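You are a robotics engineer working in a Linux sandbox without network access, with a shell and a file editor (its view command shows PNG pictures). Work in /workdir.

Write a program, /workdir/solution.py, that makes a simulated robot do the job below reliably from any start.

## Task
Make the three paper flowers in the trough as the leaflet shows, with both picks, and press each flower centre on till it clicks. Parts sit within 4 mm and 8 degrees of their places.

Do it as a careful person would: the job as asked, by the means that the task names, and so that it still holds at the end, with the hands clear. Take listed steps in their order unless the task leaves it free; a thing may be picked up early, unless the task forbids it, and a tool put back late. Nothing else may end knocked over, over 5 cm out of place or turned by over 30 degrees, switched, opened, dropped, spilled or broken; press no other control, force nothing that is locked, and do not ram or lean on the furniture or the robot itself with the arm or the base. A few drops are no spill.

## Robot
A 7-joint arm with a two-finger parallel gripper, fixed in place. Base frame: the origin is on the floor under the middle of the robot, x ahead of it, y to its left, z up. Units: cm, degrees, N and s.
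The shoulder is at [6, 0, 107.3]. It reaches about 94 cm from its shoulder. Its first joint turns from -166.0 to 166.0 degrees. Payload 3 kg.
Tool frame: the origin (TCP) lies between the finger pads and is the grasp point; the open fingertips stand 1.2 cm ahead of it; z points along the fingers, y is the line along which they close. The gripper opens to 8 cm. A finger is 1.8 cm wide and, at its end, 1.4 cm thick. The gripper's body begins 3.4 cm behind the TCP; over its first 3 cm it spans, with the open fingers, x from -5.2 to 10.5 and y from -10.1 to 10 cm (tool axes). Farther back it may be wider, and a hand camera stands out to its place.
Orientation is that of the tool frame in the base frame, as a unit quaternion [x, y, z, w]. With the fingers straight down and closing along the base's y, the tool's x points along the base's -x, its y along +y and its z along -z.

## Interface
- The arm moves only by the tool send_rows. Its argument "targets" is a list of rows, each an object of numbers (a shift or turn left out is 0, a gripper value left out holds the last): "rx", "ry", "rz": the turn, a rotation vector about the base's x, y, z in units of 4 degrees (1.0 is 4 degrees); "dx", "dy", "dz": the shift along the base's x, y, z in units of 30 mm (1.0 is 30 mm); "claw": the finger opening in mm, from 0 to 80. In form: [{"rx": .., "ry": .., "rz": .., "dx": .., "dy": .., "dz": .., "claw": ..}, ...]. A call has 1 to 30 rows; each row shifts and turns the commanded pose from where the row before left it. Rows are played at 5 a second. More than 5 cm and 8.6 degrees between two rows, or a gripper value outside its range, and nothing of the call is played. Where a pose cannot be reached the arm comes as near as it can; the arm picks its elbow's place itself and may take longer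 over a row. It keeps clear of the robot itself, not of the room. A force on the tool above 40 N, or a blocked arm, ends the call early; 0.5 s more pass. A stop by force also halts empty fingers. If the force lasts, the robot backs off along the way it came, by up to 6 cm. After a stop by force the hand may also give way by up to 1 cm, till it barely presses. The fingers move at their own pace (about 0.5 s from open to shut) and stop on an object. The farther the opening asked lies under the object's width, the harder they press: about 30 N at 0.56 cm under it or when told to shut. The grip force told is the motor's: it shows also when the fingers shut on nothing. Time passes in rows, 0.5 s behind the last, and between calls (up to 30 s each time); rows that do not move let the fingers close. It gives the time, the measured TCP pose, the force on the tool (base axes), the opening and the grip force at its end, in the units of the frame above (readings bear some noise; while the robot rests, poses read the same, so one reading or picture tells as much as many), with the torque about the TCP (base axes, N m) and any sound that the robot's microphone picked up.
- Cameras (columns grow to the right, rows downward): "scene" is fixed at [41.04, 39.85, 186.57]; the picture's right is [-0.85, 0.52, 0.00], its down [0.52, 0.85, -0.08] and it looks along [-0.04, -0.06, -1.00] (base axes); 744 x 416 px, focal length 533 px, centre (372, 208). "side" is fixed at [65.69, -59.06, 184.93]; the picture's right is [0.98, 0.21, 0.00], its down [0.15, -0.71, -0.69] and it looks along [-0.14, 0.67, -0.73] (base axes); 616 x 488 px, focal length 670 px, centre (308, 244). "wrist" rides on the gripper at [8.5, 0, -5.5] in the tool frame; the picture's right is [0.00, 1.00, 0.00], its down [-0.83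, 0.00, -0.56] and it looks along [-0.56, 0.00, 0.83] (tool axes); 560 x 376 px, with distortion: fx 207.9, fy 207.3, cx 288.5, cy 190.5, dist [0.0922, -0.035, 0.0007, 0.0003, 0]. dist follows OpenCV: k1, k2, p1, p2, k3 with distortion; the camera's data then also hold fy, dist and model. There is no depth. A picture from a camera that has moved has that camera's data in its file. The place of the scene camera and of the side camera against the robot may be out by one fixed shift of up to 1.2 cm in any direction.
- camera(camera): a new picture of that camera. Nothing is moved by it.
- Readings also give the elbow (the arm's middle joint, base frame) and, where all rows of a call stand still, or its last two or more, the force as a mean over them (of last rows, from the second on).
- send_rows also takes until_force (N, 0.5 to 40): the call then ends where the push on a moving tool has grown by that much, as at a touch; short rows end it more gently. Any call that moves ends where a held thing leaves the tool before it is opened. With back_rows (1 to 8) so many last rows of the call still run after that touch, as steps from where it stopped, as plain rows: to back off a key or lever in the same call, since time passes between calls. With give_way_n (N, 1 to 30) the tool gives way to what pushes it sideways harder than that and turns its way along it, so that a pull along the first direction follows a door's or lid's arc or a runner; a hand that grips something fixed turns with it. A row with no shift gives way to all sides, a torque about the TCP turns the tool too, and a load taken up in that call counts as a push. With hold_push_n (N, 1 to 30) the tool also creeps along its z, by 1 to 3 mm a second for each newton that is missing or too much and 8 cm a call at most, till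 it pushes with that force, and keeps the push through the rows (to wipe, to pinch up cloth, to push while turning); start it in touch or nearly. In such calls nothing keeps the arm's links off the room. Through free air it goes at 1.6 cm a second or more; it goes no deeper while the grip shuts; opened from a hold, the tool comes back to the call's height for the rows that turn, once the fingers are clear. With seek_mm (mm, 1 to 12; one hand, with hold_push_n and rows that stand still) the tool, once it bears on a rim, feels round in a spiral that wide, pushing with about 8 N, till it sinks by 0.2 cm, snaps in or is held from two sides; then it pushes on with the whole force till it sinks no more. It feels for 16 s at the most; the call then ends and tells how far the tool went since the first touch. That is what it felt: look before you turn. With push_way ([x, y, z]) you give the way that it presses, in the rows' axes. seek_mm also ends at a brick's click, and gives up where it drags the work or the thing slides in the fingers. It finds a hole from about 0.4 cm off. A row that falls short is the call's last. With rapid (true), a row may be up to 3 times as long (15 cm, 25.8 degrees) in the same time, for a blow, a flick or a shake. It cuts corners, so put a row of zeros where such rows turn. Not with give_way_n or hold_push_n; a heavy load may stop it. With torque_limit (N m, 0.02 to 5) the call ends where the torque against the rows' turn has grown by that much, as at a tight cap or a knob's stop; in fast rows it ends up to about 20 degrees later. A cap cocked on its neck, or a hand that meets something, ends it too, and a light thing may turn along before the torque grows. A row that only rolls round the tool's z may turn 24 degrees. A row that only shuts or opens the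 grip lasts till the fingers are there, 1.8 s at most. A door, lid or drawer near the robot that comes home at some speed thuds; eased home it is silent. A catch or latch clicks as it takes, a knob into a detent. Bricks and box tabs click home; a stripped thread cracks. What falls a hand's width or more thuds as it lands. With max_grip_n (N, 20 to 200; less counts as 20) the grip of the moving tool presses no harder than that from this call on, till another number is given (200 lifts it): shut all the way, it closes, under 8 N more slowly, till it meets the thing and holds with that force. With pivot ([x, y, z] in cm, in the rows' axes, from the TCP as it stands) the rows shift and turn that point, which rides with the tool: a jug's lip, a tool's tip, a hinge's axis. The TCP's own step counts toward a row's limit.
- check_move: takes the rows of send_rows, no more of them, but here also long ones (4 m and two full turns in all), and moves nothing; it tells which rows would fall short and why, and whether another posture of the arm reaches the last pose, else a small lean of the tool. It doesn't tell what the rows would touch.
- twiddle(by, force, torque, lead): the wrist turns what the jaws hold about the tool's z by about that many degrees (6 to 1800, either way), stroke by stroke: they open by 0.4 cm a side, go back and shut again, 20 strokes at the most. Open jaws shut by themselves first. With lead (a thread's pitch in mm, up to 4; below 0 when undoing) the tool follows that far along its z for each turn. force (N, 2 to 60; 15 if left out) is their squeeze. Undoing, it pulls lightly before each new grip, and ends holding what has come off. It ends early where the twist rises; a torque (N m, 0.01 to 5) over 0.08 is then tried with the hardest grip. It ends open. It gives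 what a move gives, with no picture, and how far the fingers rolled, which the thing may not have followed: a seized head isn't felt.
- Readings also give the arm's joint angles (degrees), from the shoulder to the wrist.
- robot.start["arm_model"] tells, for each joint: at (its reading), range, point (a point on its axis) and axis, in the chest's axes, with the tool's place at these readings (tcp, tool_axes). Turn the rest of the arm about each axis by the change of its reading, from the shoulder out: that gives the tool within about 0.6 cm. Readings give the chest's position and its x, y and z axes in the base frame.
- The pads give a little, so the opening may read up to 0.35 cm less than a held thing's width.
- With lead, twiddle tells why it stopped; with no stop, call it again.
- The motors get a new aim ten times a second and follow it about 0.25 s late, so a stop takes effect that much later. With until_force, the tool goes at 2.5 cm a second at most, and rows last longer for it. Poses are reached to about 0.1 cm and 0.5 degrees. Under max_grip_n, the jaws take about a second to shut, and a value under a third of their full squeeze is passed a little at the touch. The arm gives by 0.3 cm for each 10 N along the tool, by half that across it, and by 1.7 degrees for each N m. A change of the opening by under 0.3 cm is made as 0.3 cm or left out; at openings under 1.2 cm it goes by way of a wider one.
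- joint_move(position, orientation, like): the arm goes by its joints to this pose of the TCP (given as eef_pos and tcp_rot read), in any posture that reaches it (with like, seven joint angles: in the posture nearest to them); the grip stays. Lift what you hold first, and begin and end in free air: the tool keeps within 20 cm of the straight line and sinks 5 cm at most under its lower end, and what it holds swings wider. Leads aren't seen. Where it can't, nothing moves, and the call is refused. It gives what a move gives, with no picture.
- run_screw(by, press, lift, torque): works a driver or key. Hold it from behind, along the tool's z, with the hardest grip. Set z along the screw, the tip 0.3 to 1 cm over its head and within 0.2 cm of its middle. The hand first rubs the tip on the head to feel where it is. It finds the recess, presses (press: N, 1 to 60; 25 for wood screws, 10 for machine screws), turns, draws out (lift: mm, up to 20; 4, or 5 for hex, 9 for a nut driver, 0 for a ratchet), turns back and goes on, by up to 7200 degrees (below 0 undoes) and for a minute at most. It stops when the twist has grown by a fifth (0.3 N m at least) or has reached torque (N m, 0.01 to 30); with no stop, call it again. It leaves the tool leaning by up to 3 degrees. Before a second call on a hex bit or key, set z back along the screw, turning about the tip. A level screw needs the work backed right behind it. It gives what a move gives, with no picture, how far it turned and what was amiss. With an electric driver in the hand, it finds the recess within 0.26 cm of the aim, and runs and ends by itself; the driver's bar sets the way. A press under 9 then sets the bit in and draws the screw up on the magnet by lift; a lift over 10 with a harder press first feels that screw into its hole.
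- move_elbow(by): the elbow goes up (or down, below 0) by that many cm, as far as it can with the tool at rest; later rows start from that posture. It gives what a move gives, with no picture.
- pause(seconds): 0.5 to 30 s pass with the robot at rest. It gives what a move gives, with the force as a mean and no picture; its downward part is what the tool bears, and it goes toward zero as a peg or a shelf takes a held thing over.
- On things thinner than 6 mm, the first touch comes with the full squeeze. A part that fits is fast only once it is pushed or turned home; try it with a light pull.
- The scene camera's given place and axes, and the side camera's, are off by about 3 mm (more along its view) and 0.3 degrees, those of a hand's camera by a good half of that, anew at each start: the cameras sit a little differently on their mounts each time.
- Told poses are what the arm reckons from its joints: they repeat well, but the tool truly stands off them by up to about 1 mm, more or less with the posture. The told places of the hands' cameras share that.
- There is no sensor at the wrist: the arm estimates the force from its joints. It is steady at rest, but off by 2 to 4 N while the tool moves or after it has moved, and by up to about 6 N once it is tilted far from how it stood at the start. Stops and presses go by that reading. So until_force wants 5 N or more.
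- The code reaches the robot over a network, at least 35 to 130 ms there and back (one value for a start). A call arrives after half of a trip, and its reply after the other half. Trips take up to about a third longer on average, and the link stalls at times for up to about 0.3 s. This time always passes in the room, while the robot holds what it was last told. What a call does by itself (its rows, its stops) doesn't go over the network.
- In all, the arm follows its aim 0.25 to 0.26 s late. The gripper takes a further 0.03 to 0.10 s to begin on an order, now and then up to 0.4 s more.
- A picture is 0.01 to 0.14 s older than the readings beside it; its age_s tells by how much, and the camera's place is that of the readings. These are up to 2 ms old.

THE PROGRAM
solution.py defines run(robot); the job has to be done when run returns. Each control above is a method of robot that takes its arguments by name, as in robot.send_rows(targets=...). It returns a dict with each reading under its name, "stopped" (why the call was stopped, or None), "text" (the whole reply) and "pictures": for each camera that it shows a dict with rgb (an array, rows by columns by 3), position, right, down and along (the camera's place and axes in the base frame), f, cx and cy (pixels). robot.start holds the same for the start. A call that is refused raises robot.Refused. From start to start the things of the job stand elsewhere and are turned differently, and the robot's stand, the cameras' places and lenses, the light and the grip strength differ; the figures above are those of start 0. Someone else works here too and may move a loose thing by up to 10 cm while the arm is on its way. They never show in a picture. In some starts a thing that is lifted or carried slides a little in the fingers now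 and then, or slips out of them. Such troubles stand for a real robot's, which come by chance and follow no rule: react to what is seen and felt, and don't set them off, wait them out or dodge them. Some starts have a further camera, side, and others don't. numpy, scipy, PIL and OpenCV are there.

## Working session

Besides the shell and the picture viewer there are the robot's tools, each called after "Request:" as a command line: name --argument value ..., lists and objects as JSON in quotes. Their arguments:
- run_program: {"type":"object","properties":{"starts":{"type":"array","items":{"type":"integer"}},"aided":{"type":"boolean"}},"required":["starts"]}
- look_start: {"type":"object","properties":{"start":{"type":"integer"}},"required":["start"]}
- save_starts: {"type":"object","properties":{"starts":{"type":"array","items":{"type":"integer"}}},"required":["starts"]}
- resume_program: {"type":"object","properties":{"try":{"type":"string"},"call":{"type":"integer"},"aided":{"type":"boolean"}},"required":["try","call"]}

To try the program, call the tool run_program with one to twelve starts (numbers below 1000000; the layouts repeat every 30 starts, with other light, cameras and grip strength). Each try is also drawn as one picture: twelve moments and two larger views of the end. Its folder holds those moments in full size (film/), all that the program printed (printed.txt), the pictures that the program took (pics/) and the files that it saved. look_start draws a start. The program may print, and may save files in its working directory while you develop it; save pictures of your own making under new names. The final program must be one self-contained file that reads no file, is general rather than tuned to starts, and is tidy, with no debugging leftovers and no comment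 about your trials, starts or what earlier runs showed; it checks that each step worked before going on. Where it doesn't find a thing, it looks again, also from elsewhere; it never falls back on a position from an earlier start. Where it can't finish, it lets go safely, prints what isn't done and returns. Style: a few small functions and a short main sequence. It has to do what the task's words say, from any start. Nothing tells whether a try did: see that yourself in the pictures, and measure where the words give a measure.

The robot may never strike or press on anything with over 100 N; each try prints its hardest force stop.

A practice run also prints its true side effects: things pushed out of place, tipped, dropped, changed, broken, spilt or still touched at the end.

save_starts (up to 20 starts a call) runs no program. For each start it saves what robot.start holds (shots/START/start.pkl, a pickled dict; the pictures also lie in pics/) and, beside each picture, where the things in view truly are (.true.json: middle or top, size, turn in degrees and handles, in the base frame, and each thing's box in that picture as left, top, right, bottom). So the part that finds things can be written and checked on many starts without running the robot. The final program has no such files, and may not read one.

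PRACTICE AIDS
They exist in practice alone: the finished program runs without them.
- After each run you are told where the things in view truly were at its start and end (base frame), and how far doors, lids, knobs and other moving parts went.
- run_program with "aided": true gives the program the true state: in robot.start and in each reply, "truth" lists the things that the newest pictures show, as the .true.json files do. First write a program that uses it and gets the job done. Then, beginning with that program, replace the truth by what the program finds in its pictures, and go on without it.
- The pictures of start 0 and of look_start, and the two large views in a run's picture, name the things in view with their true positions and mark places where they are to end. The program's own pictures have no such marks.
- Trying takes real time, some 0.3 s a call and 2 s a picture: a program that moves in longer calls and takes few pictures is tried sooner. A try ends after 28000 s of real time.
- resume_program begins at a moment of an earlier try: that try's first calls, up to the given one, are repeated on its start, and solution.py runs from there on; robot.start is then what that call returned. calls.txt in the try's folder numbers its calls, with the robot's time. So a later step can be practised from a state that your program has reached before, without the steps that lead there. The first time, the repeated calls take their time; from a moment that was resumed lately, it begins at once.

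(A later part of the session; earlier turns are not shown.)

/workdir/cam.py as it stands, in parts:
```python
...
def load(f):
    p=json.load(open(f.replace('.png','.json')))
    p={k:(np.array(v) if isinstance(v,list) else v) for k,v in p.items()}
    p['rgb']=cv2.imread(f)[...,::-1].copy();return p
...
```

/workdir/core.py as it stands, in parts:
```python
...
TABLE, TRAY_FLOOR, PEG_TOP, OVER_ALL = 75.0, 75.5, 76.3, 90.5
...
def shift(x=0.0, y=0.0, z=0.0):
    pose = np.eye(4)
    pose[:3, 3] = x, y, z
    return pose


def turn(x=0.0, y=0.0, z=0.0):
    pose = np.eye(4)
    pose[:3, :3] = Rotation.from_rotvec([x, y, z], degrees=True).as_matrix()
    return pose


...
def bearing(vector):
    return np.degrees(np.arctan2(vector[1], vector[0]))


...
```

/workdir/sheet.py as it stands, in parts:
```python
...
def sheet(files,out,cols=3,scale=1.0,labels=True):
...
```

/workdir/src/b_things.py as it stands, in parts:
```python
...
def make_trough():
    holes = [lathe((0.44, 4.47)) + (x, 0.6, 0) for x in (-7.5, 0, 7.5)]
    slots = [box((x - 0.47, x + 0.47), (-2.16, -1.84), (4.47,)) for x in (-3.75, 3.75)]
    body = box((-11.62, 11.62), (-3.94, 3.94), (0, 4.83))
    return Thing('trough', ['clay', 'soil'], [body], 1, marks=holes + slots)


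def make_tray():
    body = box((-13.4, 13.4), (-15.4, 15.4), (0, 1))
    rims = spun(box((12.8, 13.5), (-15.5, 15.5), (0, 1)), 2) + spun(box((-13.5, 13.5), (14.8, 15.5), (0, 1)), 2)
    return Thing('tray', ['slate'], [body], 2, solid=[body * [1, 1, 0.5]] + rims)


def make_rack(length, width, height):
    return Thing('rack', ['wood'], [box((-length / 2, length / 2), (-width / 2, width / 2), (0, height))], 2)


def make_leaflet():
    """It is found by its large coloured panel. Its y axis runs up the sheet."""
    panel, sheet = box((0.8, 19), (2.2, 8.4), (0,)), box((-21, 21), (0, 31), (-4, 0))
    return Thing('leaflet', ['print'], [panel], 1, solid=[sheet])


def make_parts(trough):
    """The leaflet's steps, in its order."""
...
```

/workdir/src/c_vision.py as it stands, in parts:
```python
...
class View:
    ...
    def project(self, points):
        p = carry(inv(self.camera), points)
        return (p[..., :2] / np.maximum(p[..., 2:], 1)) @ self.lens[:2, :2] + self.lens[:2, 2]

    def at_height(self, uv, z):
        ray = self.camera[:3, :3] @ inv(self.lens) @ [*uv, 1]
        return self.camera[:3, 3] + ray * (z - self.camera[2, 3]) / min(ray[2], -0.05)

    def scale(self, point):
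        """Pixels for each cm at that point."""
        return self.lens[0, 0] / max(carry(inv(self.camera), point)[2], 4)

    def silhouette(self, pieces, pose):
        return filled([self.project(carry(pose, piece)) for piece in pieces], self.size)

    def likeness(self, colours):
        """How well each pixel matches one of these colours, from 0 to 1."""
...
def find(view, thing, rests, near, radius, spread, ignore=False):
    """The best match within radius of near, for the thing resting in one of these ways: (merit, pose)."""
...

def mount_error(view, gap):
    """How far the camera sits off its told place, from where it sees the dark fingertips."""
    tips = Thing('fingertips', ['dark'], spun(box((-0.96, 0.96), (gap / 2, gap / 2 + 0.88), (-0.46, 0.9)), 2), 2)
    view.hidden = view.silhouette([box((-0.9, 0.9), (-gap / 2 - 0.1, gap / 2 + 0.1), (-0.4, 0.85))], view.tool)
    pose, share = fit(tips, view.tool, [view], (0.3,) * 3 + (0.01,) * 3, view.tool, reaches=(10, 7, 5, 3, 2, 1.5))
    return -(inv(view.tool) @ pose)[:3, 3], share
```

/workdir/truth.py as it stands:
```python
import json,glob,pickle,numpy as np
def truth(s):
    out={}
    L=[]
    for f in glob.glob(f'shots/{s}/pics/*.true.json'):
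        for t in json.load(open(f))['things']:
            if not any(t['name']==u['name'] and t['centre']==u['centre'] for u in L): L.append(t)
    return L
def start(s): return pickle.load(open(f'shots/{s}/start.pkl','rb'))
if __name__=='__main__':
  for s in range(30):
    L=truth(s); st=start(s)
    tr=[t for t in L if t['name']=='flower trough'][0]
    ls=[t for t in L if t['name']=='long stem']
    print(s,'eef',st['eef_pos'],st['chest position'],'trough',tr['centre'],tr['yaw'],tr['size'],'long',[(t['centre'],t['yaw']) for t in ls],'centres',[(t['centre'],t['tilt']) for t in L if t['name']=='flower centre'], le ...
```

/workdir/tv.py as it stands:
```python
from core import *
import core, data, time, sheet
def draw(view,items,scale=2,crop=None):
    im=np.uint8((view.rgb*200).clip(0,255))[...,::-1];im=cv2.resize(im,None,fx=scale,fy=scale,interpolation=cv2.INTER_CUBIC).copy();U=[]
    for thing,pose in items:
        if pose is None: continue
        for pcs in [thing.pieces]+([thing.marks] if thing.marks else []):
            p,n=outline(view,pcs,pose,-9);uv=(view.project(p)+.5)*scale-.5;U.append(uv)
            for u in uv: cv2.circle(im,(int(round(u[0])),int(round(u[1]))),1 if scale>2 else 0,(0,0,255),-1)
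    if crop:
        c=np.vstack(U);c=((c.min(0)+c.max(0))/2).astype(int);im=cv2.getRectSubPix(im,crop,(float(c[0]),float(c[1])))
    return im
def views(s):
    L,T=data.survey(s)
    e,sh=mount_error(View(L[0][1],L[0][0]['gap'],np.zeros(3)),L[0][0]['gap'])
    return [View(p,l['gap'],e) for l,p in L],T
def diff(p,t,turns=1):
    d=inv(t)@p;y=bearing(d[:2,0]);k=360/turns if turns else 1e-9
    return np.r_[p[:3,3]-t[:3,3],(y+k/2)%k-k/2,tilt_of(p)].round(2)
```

View /workdir/tmp/s.png

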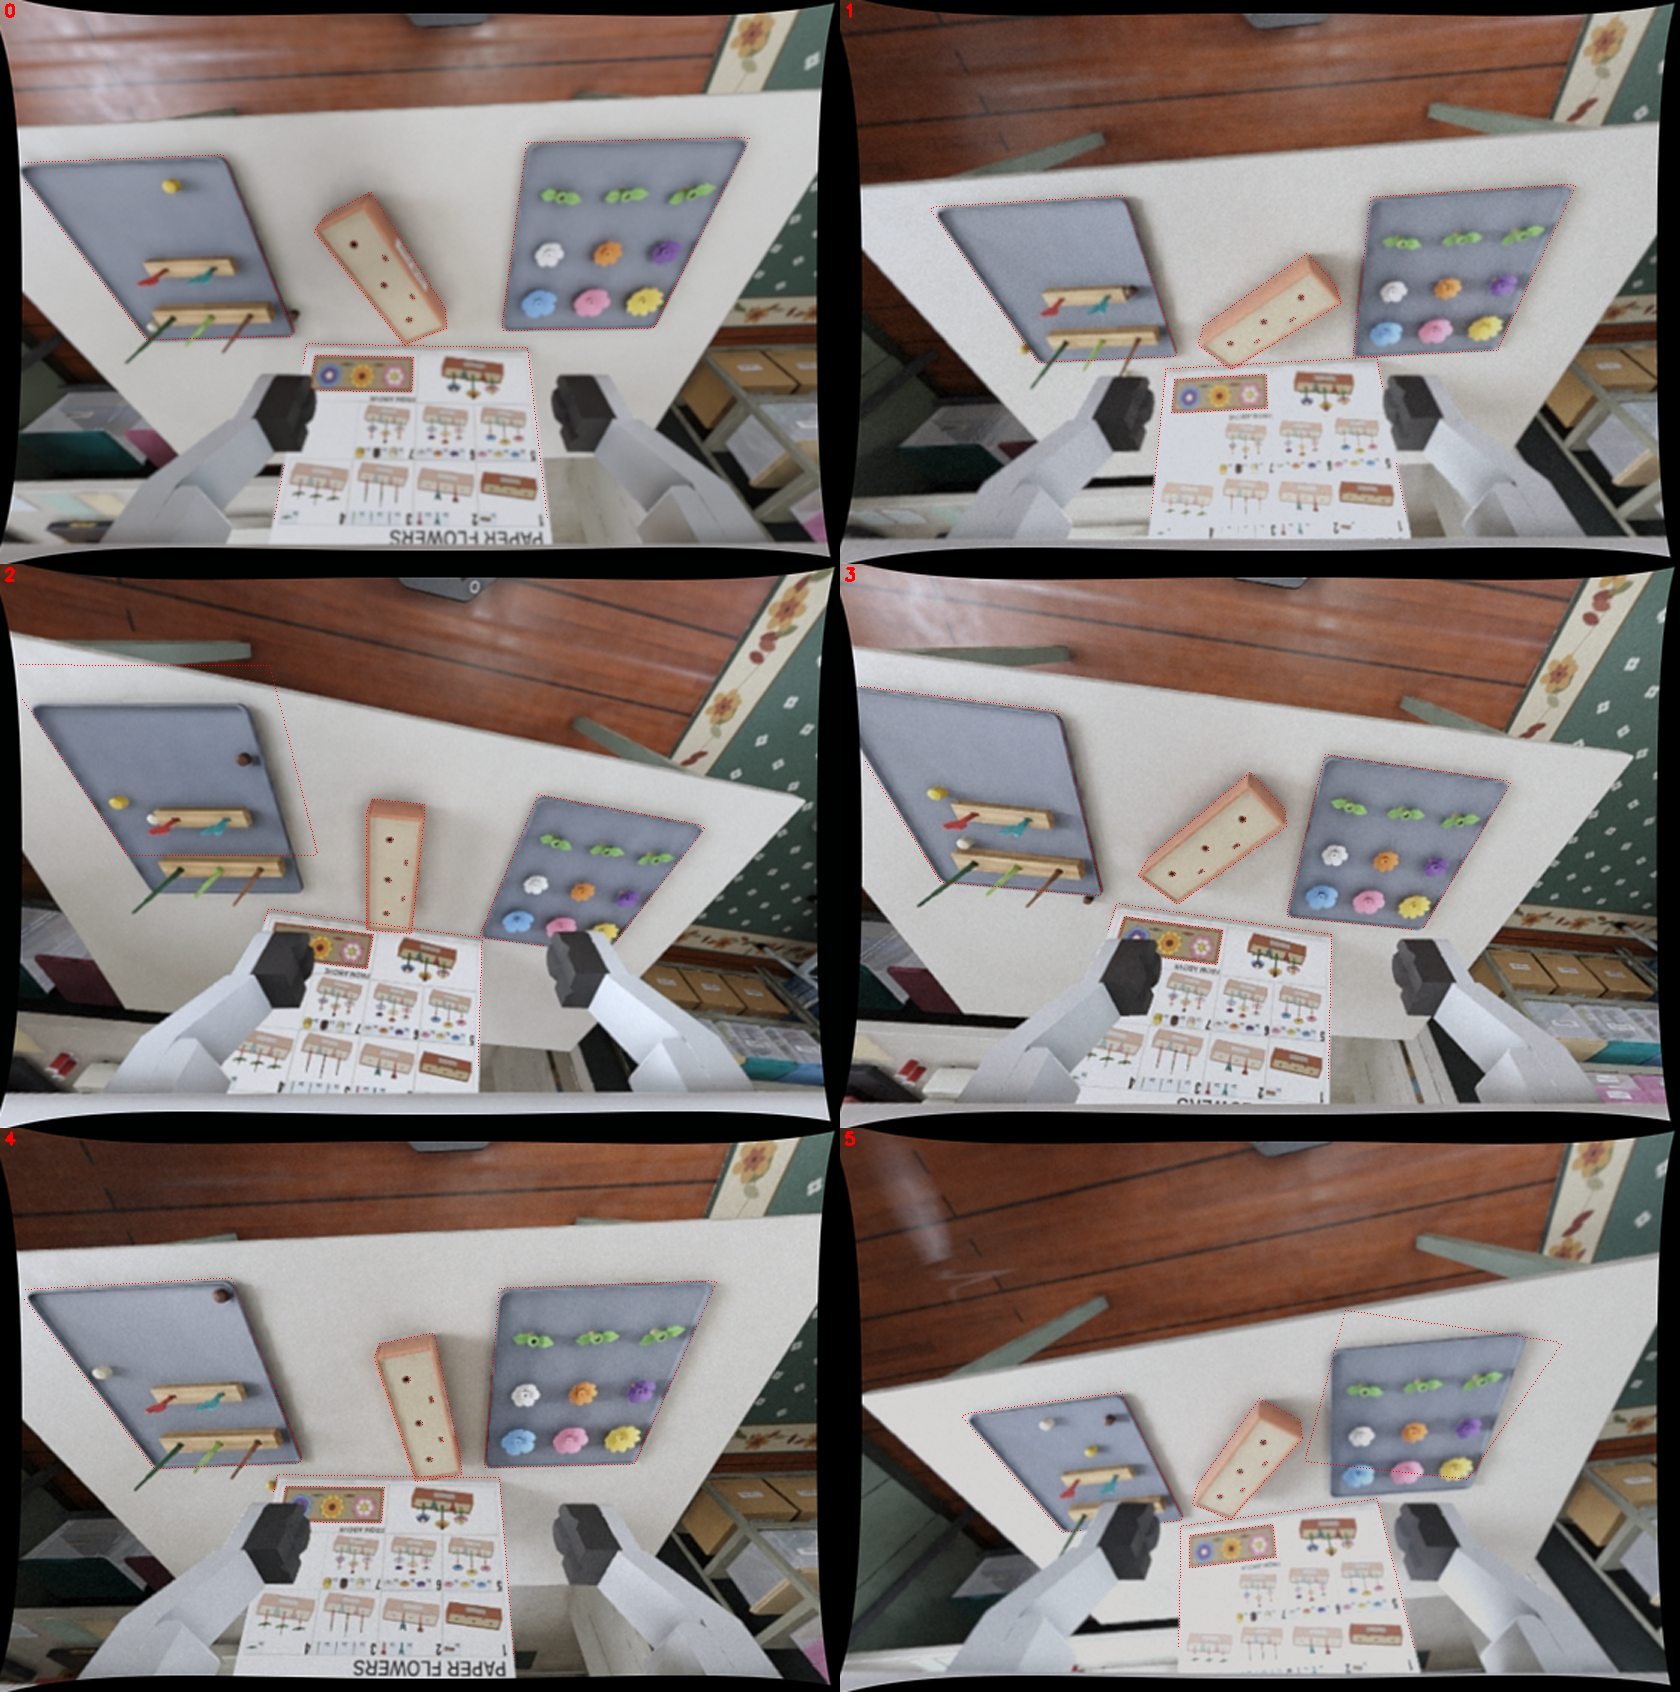

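```bash
cd /workdir; python3 - <<'E'
c=open('src/c_vision.py').read()
c=c.replace('def mount_error','''def find_trays(view):
    """The poses of the slate-coloured rectangles of a tray's size."""
    mask = cv2.morphologyEx(np.uint8((view.likeness(['slate']) > 0.4) & ~view.hidden), cv2.MORPH_OPEN, np.ones((3, 3)))
    borders = cv2.findContours(mask, cv2.RETR_EXTERNAL, cv2.CHAIN_APPROX_SIMPLE)[0]
    boxes = [cv2.minAreaRect(np.float32([view.at_height(uv, TABLE + 0.9)[:2] for uv in border[:, 0]]))
             for border in borders if cv2.contourArea(border) > 900]
    return [shift(*middle, TABLE) @ turn(z=angle + 90 * (sides[0] > sides[1]))
            for middle, sides, angle in boxes if np.allclose(sorted(sides), (27, 31), atol=1.2)]


def mount_error''')
open('src/c_vision.py','w').write(c)
E
cat src/a_geometry.py src/b_things.py src/c_vision.py > core.py
cat > t4.py <<'E'
from tv import *
np.set_printoptions(suppress=True,linewidth=200)
ims=[]
SP=(3,3,.05,.1,.1,15)
KEY={'red pick':'heart','teal pick':'butterfly','light green stem':'short','dark green stem':'long','light brown stem':'medium','yellow centre':'gold'}
def rests(t,z): return [shift(z=z)@turn(z=a) for a in (np.arange(0,360/t.turns,360/t.turns/(12 if t.turns<=2 else 4)) if t.turns else [0])]
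for s in data.RUNS:
    V,T=views(s);v=V[0]
    trays=find_trays(v);assert len(trays)==2
    trays.sort(key=lambda p:norm(p[:2,3]-T['heart'][:2,3]))
    near=(trays[0][:3,3]+trays[1][:3,3])/2
    ign=np.any([v.silhouette(make_tray().pieces,p) for p in trays],0)|v.silhouette(make_trough().pieces,T['trough'])
    lf=make_leaflet();m,q=find(v,lf,[shift(z=75)@turn(z=bearing(near)-90+a)@turn(x=59.3) for a in range(-60,61,10)],near,45,SP,ign)
    parts=make_parts(make_trough())
    for k in (3,4,11):
        v=V[k];ign=v.silhouette(lf.solid,q)|v.silhouette(make_trough().pieces,T['trough']);items=[];txt=[]
        tray=trays[k==11]
        if k!=11:
            for dims in ((19,3,2),(13,2.6,1.4)):
                r=make_rack(*dims);m,p=find(v,r,rests(r,75.5),tray[:3,3],16,SP,ign);items.append((r,p));txt.append(f'rack {m:.2f} {(inv(tray)@p)[:2,3].round(1)}')
                ign2=ign
        for pt in parts:
            if (pt.kind in('leaf pair','petal ring'))!=(k==11): continue
            if pt.kind=='leaf pair' and pt is not parts[5]: continue
            t0=time.time()
            m,p=find(v,pt,rests(pt,76.3 if k==11 else 75.5),tray[:3,3],28 if pt.kind=='centre' else 17,(1,1,.05,.1,.1,15) if pt.kind!='stem' else (1,1,.05,1,1,.1),ign)
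            items.append((pt,p));key=KEY.get(pt.name,pt.colours[0])
            if pt.kind=='leaf pair': key=min(('leaf0','leaf1','leaf2'),key=lambda n:norm(T[n][:2,3]-p[:2,3]))
            txt.append(f'{pt.name[:12]} {m:.2f} '+(str(diff(p,T[key],pt.turns)[[0,1,3]]) if key in T and p is not None else ''))
        print(s,k,' | '.join(txt))
        if k!=4: ims.append(draw(v,items,2)[:520,200:900])
sheet.sheet(ims,'tmp/s.png',3,0.9)
E
time python3 t4.py
```

```text
30 3 rack 0.73 [ 2.2 -9.2] | rack 0.35 [ 2.4 -0.8] | red pick 0.44 [ 0.01 -0.19  1.83] | teal pick 0.35 [ 0.14 -0.14 -0.61] | light green  0.28 [ 0.17 -0.26 -0.  ] | dark green s 0.09 [2.95 1.41 0.  ] | light brown  0.30 [-0.43 -1.18 -0.  ] | yellow centr 0.89 [0.09 0.04 0.  ] | brown centre 0.10  | cream centre 0.19 
30 4 rack 0.23 [  2.4 -10. ] | rack 0.76 [ 2.5 -0.3] | red pick 0.52 [ 0.11 -0.02  0.62] | teal pick 0.40 [ 0.11  0.02 -1.01] | light green  0.38 [0.75 0.47 0.  ] | dark green s 0.26 [ 0.13 -0.04  0.  ] | light brown  0.42 [ 0.14 -0.    0.  ] | yellow centr 0.04 [18.35 13.33 -0.  ] | brown centre 0.55  | cream centre 0.14 
30 11 green leaf p 0.79 [ 0.15  0.03 -0.28] | pink petal r 0.96 [ 0.29  0.02 -1.27] | yellow petal 0.93 [ 0.28  0.07 -0.37] | blue petal r 0.65 [ 0.18  0.04 -0.71] | white petal  0.91 [ 0.22  0.01 -0.51] | orange petal 0.86 [ 0.25  0.07 -0.6 ] | purple petal 0.89 [ 0.16  0.15 -0.16]
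33 3 rack 0.68 [ 1.8 -9.3] | rack 0.59 [ 2.  -0.4] | red pick 0.44 [-0.06 -0.14  4.51] | teal pick 0.42 [ 0.15 -0.15 -0.04] | light green  0.20 [ 1.24  1.03 -0.  ] | dark green s 0.14 [2.34 1.27 0.  ] | light brown  0.26 [-0.81 -1.14  0.  ] | yellow centr 0.22 [-0.27 -0.13  0.  ] | brown centre 0.14  | cream centre 0.09 
33 4 rack 0.72 [ 1.7 -9.4] | rack 0.69 [ 2.1 -0.4] | red pick 0.50 [ 0.06 -0.04  0.9 ] | teal pick 0.28 [-0.01  0.07 -0.73] | light green  0.26 [ 0.59  0.35 -0.  ] | dark green s 0.21 [ 1.05  0.27 -0.  ] | light brown  0.42 [-0.   -0.07 -0.  ] | yellow centr 0.33 [-0.18  0.08 -0.  ] | brown centre 0.63  | cream centre 0.18 
33 11 green leaf p 0.73 [ 0.08 -0.1  -0.25] | pink petal r 0.85 [-0.05 -0.09 -0.41] | yellow petal 0.80 [-0.02 -0.2  -0.04] | blue petal r 0.66 [-0.06 -0.01 -1.21] | white petal  0.94 [-0.02 -0.02 -0.4 ] | orange petal 0.77 [ 0.   -0.11 -0.12] | purple petal 0.87 [-0.11 -0.14 -1.48]
37 3 rack 0.73 [ 2.  -9.2] | rack 0.69 [ 2.2 -0.2] | red pick 0.50 [ 0.01 -0.04 -4.6 ] | teal pick 0.52 [ 0.17 -0.06  0.77] | light green  0.38 [ 1.05  1.35 -0.  ] | dark green s 0.26 [ 0.65  0.49 -0.  ] | light brown  0.37 [-0.43 -1.37 -0.  ] | yellow centr 0.81 [ 0.19 -0.1  -0.  ] | brown centre 0.59  | cream centre 0.29 
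37 4 rack 0.77 [ 2.  -9.2] | rack 0.74 [ 2.3 -0.2] | red pick 0.57 [ 0.01  0.01 -0.07] | teal pick 0.44 [ 0.11 -0.02  0.61] | light green  0.42 [ 0.43  0.46 -0.  ] | dark green s 0.29 [1.02 0.54 0.  ] | light brown  0.48 [ 0.05 -0.    0.  ] | yellow centr 0.87 [ 0.09 -0.09 -0.  ] | brown centre 0.13  | cream centre 0.24 
37 11 green leaf p 0.76 [-0.03 -0.11  0.01] | pink petal r 0.91 [-0.   -0.04 -0.5 ] | yellow petal 0.91 [-0.01 -0.07 -0.18] | blue petal r 0.61 [-0.08 -0.02 -0.37] | white petal  0.87 [-0.03 -0.08  0.12] | orange petal 0.85 [-0.04 -0.1   0.28] | purple petal 0.92 [-0.06 -0.04  0.97]
41 3 rack 0.66 [ 2.2 -9.2] | rack 0.32 [  5.5 -10. ] | red pick 0.46 [-0.1   0.16  0.07] | teal pick 0.43 [0.05 0.06 0.35] | light green  0.27 [ 1.68  0.05 -0.  ] | dark green s 0.21 [ 1.7  -0.32  0.  ] | light brown  0.33 [-1.16 -0.24 -0.  ] | yellow centr 0.76 [0.06 0.08 0.  ] | brown centre 0.07  | cream centre 0.23 
41 4 rack 0.71 [ 2.2 -9.2] | rack 0.67 [ 2.3 -0.2] | red pick 0.57 [ 0.04  0.14 -0.22] | teal pick 0.41 [ 0.05  0.15 -0.07] | light green  0.31 [-0.01  0.12 -0.  ] | dark green s 0.28 [ 1.26 -0.48  0.  ] | light brown  0.44 [-0.2  -0.02 -0.  ] | yellow centr 0.77 [ 0.06  0.16 -0.  ] | brown centre 0.47  | cream centre 0.34 
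41 11 green leaf p 0.75 [-0.    0.04 -0.11] | pink petal r 0.93 [-0.11  0.06 -0.1 ] | yellow petal 0.90 [-0.04  0.04 -0.13] | blue petal r 0.73 [-0.08  0.1  -0.15] | white petal  0.87 [-0.04  0.08  0.01] | orange petal 0.87 [-0.07  0.04 -0.26] | purple petal 0.91 [-0.13  0.1  -0.15]
51 3 rack 0.70 [ 1.8 -9.1] | rack 0.67 [ 2.  -0.2] | red pick 0.47 [-0.06 -0.09  5.15] | teal pick 0.51 [ 0.06 -0.03  0.9 ] | light green  0.28 [ 0.54  0.47 -0.  ] | dark green s 0.28 [-0.3  -0.16  0.  ] | light brown  0.27 [-0.69 -1.21  0.  ] | yellow centr 0.45 [-0.44 -0.46 -0.  ] | brown centre 0.65  | cream centre 0.37 
51 4 rack 0.74 [ 1.8 -9.3] | rack 0.69 [ 2.  -0.3] | red pick 0.61 [-0.03  0.01 -0.15] | teal pick 0.42 [ 0.    0.09 -0.71] | light green  0.35 [ 0.42  0.43 -0.  ] | dark green s 0.32 [0.79 0.28 0.  ] | light brown  0.42 [0.25 0.61 0.  ] | yellow centr 0.46 [-0.26 -0.21  0.  ] | brown centre 0.10  | cream centre 0.30 
51 11 green leaf p 0.71 [-0.04 -0.04 -0.41] | pink petal r 0.87 [-0.11 -0.07 -0.6 ] | yellow petal 0.85 [-0.06 -0.13 -0.58] | blue petal r 0.66 [-0.17  0.01 -0.04] | white petal  0.90 [-0.12 -0.08 -0.03] | orange petal 0.77 [-0.08 -0.06 -0.18] | purple petal 0.86 [-0.05 -0.02 -1.81]
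59 3 rack 0.58 [ 1.7 -9.5] | rack 0.31 [ 1.9 -1.2] | red pick 0.40 [-0.25 -0.16 -0.71] | teal pick 0.42 [ 0.02 -0.14  0.29] | light green  0.14 [ 0.24  0.02 -0.  ] | dark green s 0.17 [1.5  0.74 0.  ] | light brown  0.19 [-0.75 -1.34 -0.  ] | yellow centr 0.51 [ 0.04 -0.08 -0.  ] | brown centre 0.38  | cream centre 0.25 
59 4 rack 0.31 [  1.8 -10. ] | rack 0.45 [  1.7 -10.3] | red pick 0.60 [-0.07 -0.01  0.02] | teal pick 0.50 [-0.02 -0.03 -0.37] | light green  0.32 [-0.05 -0.19 -0.  ] | dark green s 0.27 [-0.06 -0.1  -0.  ] | light brown  0.35 [0.39 0.8  0.  ] | yellow centr 0.03 [12.73  9.71 -0.  ] | brown centre 0.16  | cream centre 0.02 
59 11 green leaf p 0.66 [-0.08 -0.06 -0.23] | pink petal r 0.76 [-0.07 -0.11 -0.96] | yellow petal 0.78 [-0.07 -0.19 -0.23] | blue petal r 0.51 [-0.17 -0.03 -0.39] | white petal  0.90 [-0.07 -0.04 -0.78] | orange petal 0.74 [-0.07 -0.12 -0.38] | purple petal 0.86 [-0.08 -0.06 -0.96]
real	0m26.096s
user	0m25.858s
sys	0m0.523s
```

View /workdir/tmp/s.png

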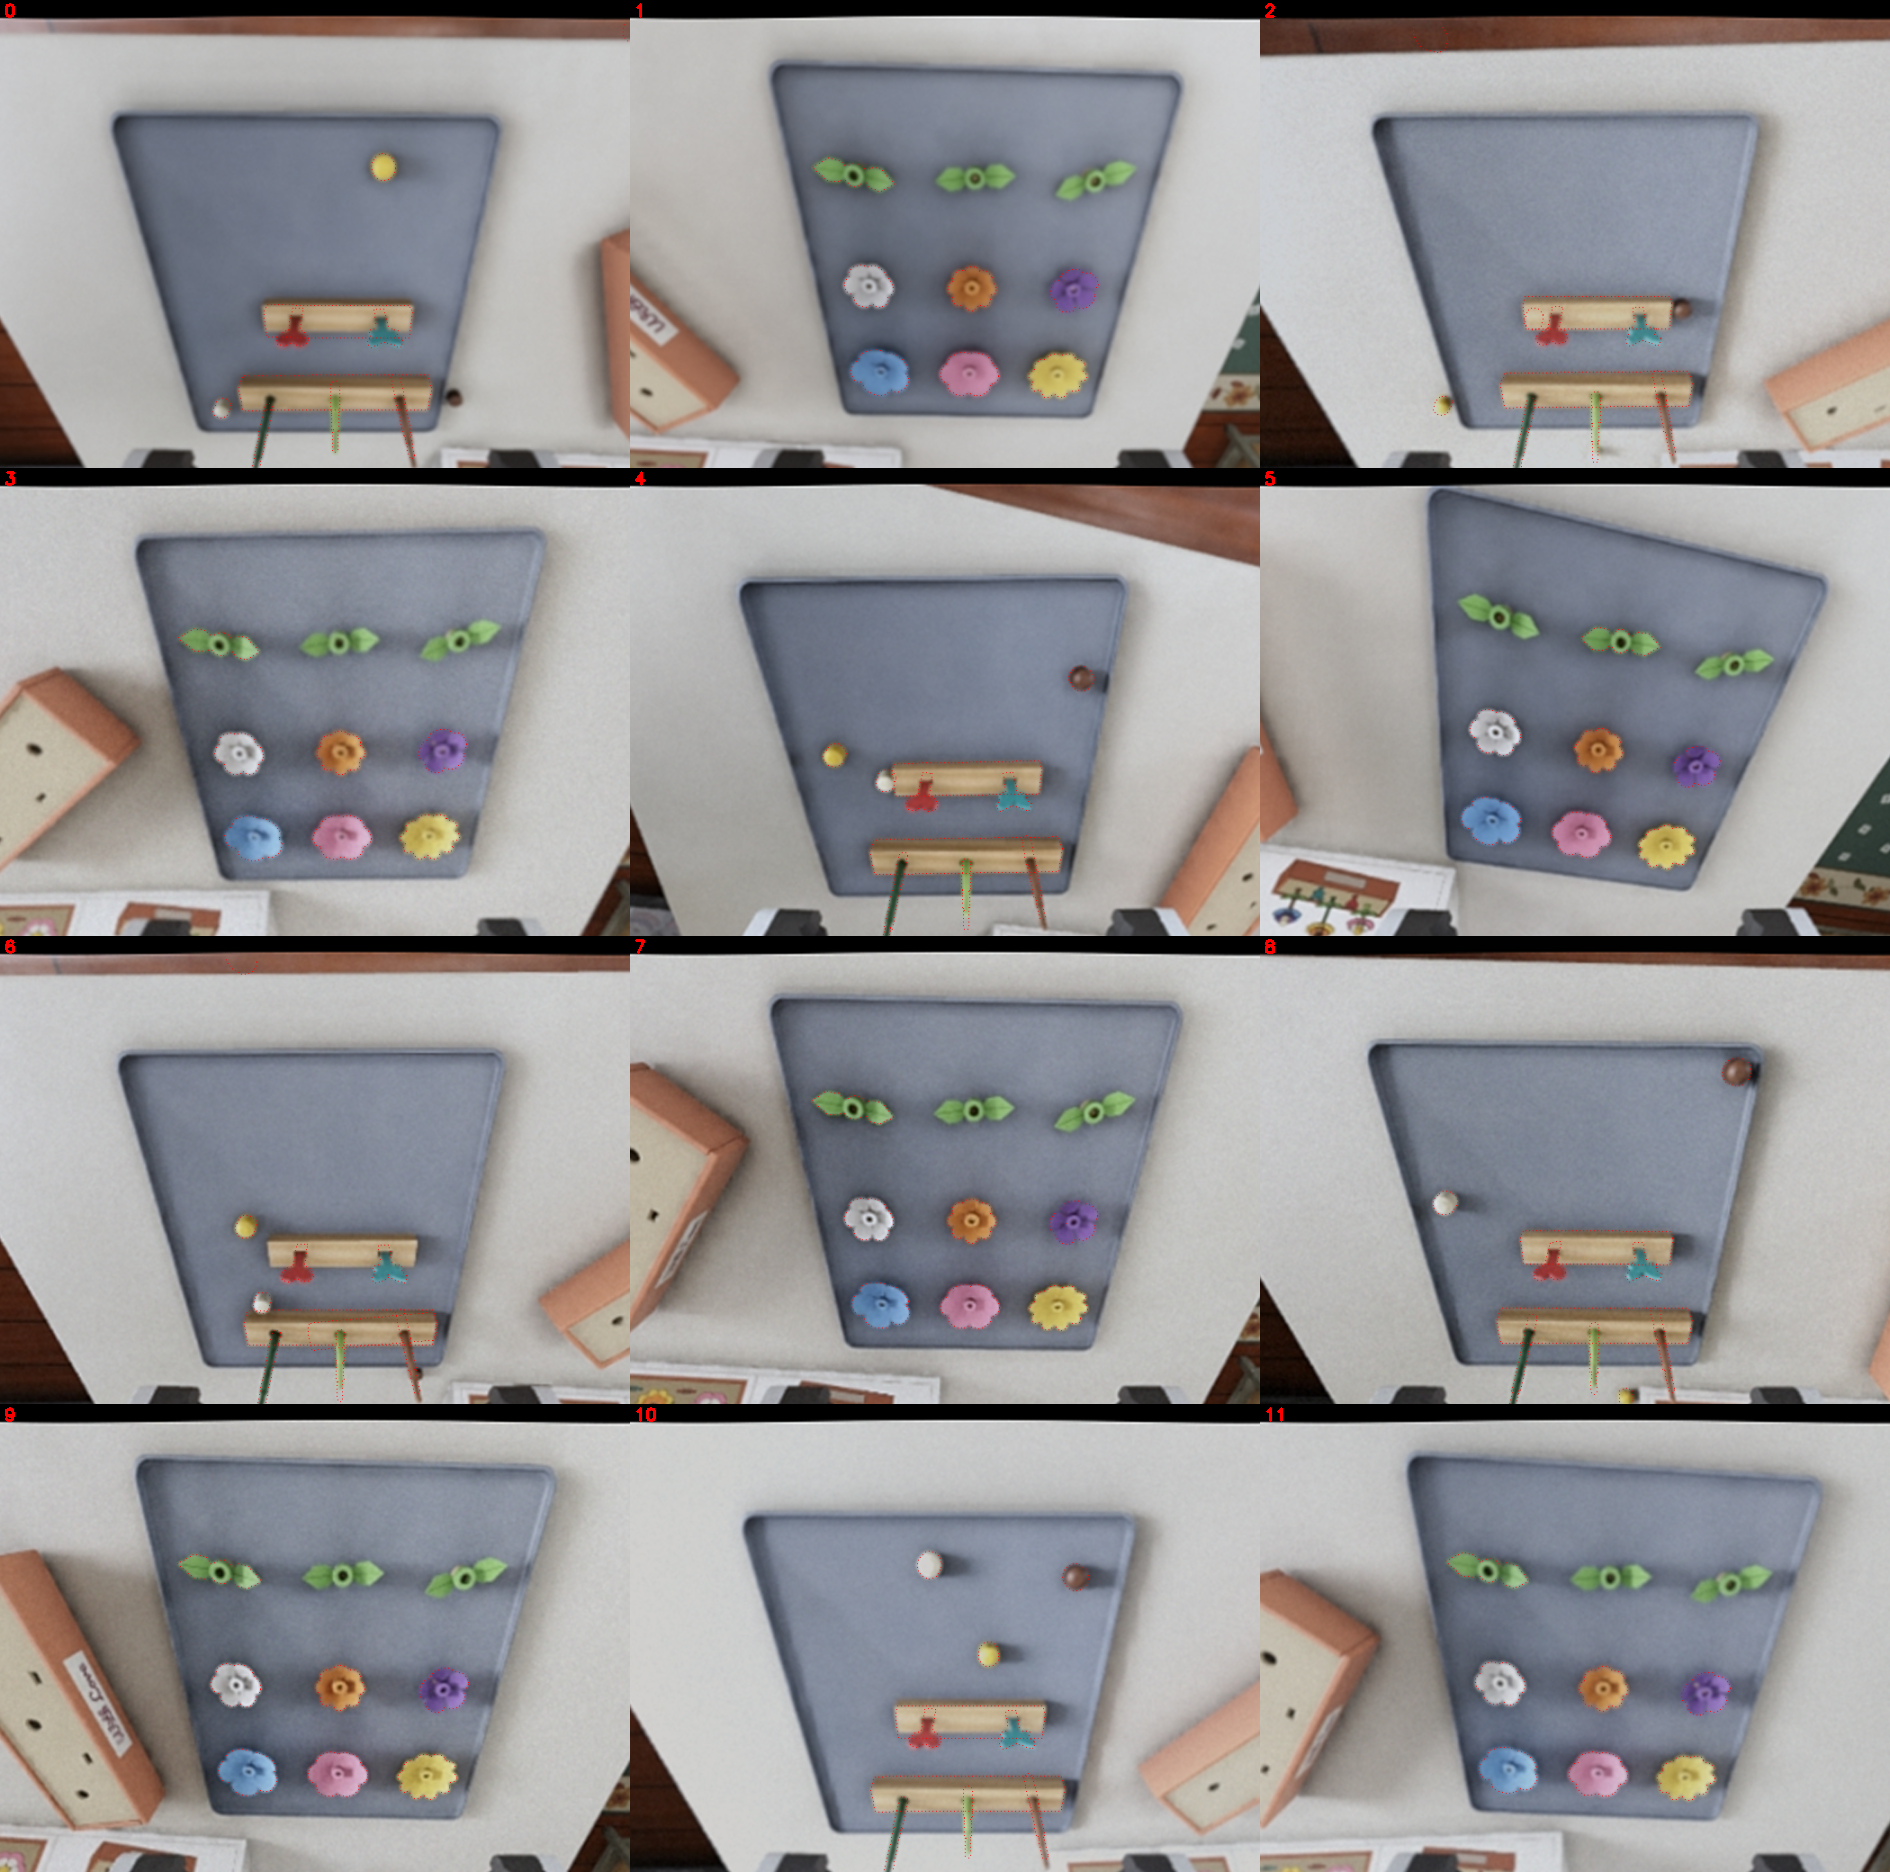

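```bash
cd /workdir; cat > t5.py <<'E'
from tv import *
np.set_printoptions(suppress=True,linewidth=200)
# approximate picture positions (in the previous sheet) of brown and cream centres
C={30:(0,(453,397),(221,407)),33:(2,(1683,310),(1603,450)),37:(4,(1081,678),(884,781)),41:(6,(419,1373),(262,1303)),51:(8,(1736,1072),(1445,1203)),59:(10,(1075,1577),(930,1564))}
ims=[];lab=[]
import json;out={}
for s,(i,b,c) in C.items():
    V,T=views(s);r,q=divmod(i,3)
    for nm,p in (('brown',b),('cream',c)):
        uv=((p[0]-q*630)/.9+200)/2-.25,((p[1]-r*468)/.9)/2-.25
        X=V[3].at_height(uv,76.2);out[f'{s}{nm}']=X.tolist();n=0
        for k in (3,4,5,6,7,8,9,10,1,2,0):
            u=V[k].project(X)
            if not(15<u[0]<545 and 15<u[1]<360) or V[k].hidden[int(u[1]),int(u[0])] or n>=6: continue
            im=np.uint8((V[k].rgb*200).clip(0,255))[...,::-1];w=int(V[k].scale(X)*5)
            ims.append(cv2.resize(cv2.getRectSubPix(im,(w,w),tuple(map(float,u))),(150,150),interpolation=cv2.INTER_CUBIC));n+=1
            lab.append(f'{s}.{k}')
        while n<6: ims.append(np.zeros((150,150,3),np.uint8));lab.append('');n+=1
sheet.sheet(ims,'tmp/s.png',12,1,lab)
json.dump(out,open('tmp/centres.json','w'))
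E
time python3 t5.py
```

```text
real	0m8.531s
user	0m8.329s
sys	0m0.497s
```

View /workdir/tmp/s.png

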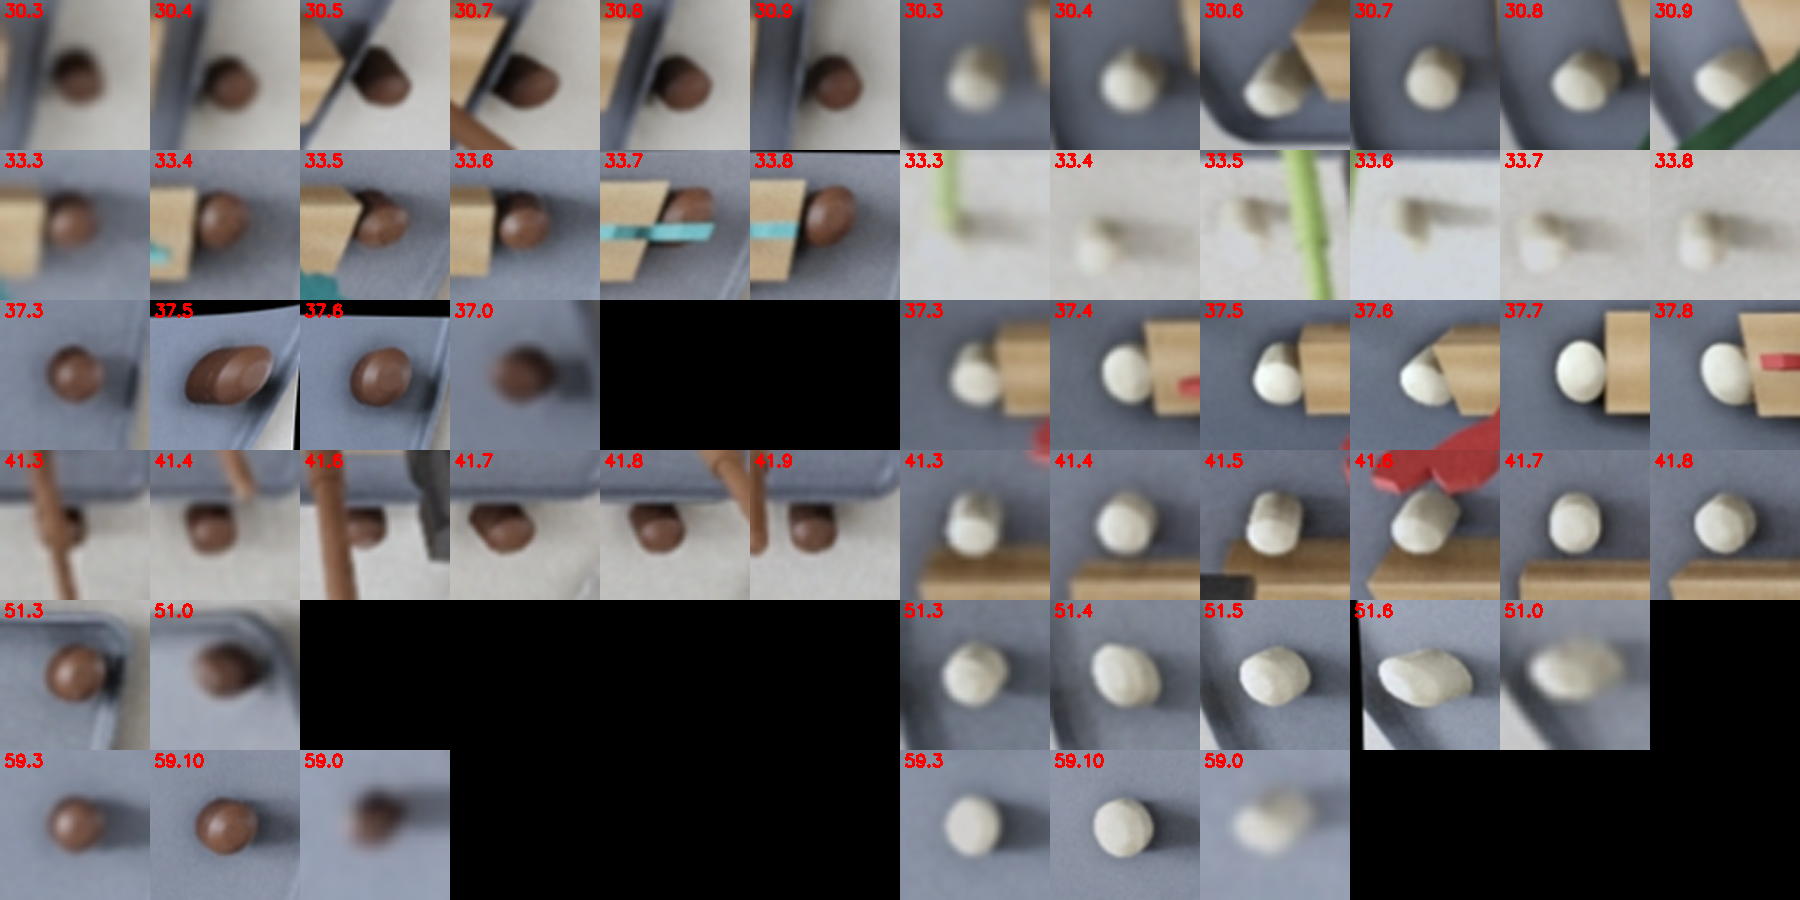

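```bash
cd /workdir; cat > t6.py <<'E'
from tv import *
import json
C=json.load(open('tmp/centres.json'))
ims=[];lab=[]
for s,ks in ((33,(4,5,6,7,8,9)),(59,(3,10)),(30,(4,7))):
    V,T=views(s);X=np.array(C[f'{s}cream'])
    for k in ks:
        v=V[k];u=v.project(X);w=int(v.scale(X)*7);rgb=cv2.GaussianBlur(v.rgb,(0,0),1.0)
        crop=lambda im:cv2.resize(cv2.getRectSubPix(np.float32(im),(w,w),tuple(map(float,u))),(180,180),interpolation=cv2.INTER_CUBIC)
        c=crop(rgb);yel=((c[...,0]+c[...,1])/2-c[...,2]);val=c.mean(2)
        g=lambda a:cv2.applyColorMap(np.uint8(a.clip(0,1)*255),cv2.COLORMAP_TURBO)
        ims.append(np.vstack([np.uint8((c*200).clip(0,255))[...,::-1],g((yel+.04)/.16),g((val-.7)/.5),g((c[...,0]-c[...,1]+.04)/.08),g((yel+.25*(val-1)+.04)/.12)]));lab.append(f'{s}.{k}')
sheet.sheet(ims,'tmp/s.png',10,1,lab)
E
python3 t6.py
```

```text
(no output)
```

View /workdir/tmp/s.png

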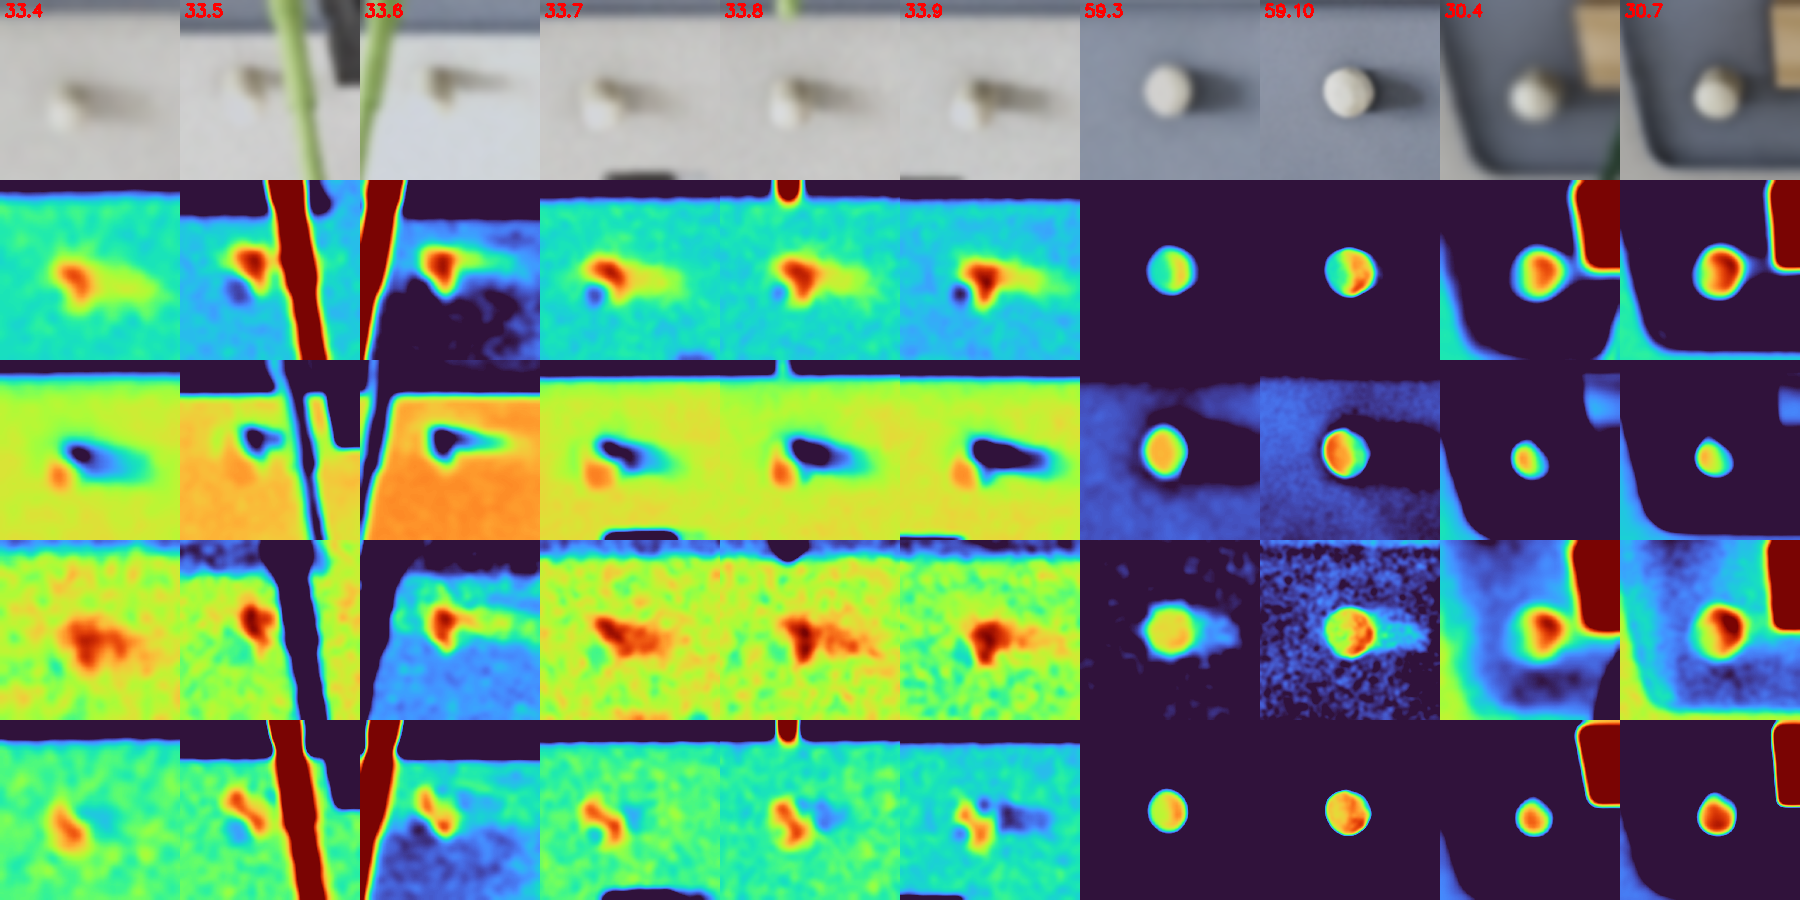

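```bash
cd /workdir; cat > t6.py <<'E'
from tv import *
import truth
for s in range(30):
    L=truth.truth(s)
    print(s,[(t['centre'],t['tilt'],t['foot_top_z']) for t in L if t['name']=='flower centre'],end='; ' if s%2==0 else '\n')
ims=[]
for s in (51,33):
  V,T=views(s);X=T['gold'][:3,3]+[0,0,.8]
  for k in (3,4,7,8,9,10):
    v=V[k];u=v.project(X);w=int(v.scale(X)*9)
    ims.append(cv2.resize(cv2.getRectSubPix(np.uint8((v.rgb*200).clip(0,255))[...,::-1].copy(),(w,w),tuple(map(float,u))),(260,260),interpolation=cv2.INTER_CUBIC))
sheet.sheet(ims,'tmp/s.png',6,1)
E
python3 t6.py
```

```text
0 [([59.8, 3.0, 76.3], 0, [75.5, 77.1])]; 1 [([80.3, 14.2, 76.3], 0, [75.5, 77.1])]
2 [([75.1, 12.7, 76.3], 0, [75.5, 77.1])]; 3 [([90.7, 11.9, 75.8], 0, [75.0, 76.6])]
4 [([77.9, 5.3, 76.3], 0, [75.5, 77.1])]; 5 [([76.1, 23.4, 76.3], 0, [75.5, 77.1])]
6 [([81.4, 14.9, 76.3], 0, [75.5, 77.1])]; 7 [([71.4, 15.2, 76.3], 0, [75.5, 77.1])]
8 [([75.6, 22.7, 76.3], 0, [75.5, 77.1])]; 9 [([82.6, 10.1, 76.3], 0, [75.5, 77.1])]
10 [([75.6, 14.6, 76.3], 0, [75.5, 77.1])]; 11 [([59.2, -41.6, 76.3], 0, [75.5, 77.1])]
12 [([72.4, 11.7, 76.3], 0, [75.5, 77.1])]; 13 [([72.0, 0.8, 76.3], 0, [75.5, 77.1])]
14 [([79.3, 14.8, 76.3], 0, [75.5, 77.1])]; 15 [([67.5, 0.1, 76.3], 0, [75.5, 77.1])]
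16 [([75.3, 20.2, 76.3], 0, [75.5, 77.1])]; 17 [([61.1, 20.5, 76.3], 0, [75.5, 77.1])]
18 [([63.9, 11.9, 76.3], 0, [75.5, 77.1])]; 19 [([90.3, 9.4, 76.3], 0, [75.5, 77.1])]
20 [([85.3, 4.9, 76.3], 0, [75.5, 77.1])]; 21 [([81.9, 27.8, 75.8], 87, [74.7, 76.9])]
22 [([67.2, 12.2, 76.3], 0, [75.5, 77.1])]; 23 [([74.1, 9.0, 76.3], 0, [75.5, 77.1])]
24 [([65.7, 17.2, 76.3], 0, [75.5, 77.1])]; 25 [([82.4, 15.2, 76.3], 0, [75.5, 77.1])]
26 [([76.6, 10.6, 76.3], 0, [75.5, 77.1])]; 27 [([65.9, 6.4, 76.3], 0, [75.5, 77.1])]
28 [([86.6, 2.5, 76.3], 0, [75.5, 77.1])]; 29 [([77.9, 11.2, 76.3], 0, [75.5, 77.1])]
```

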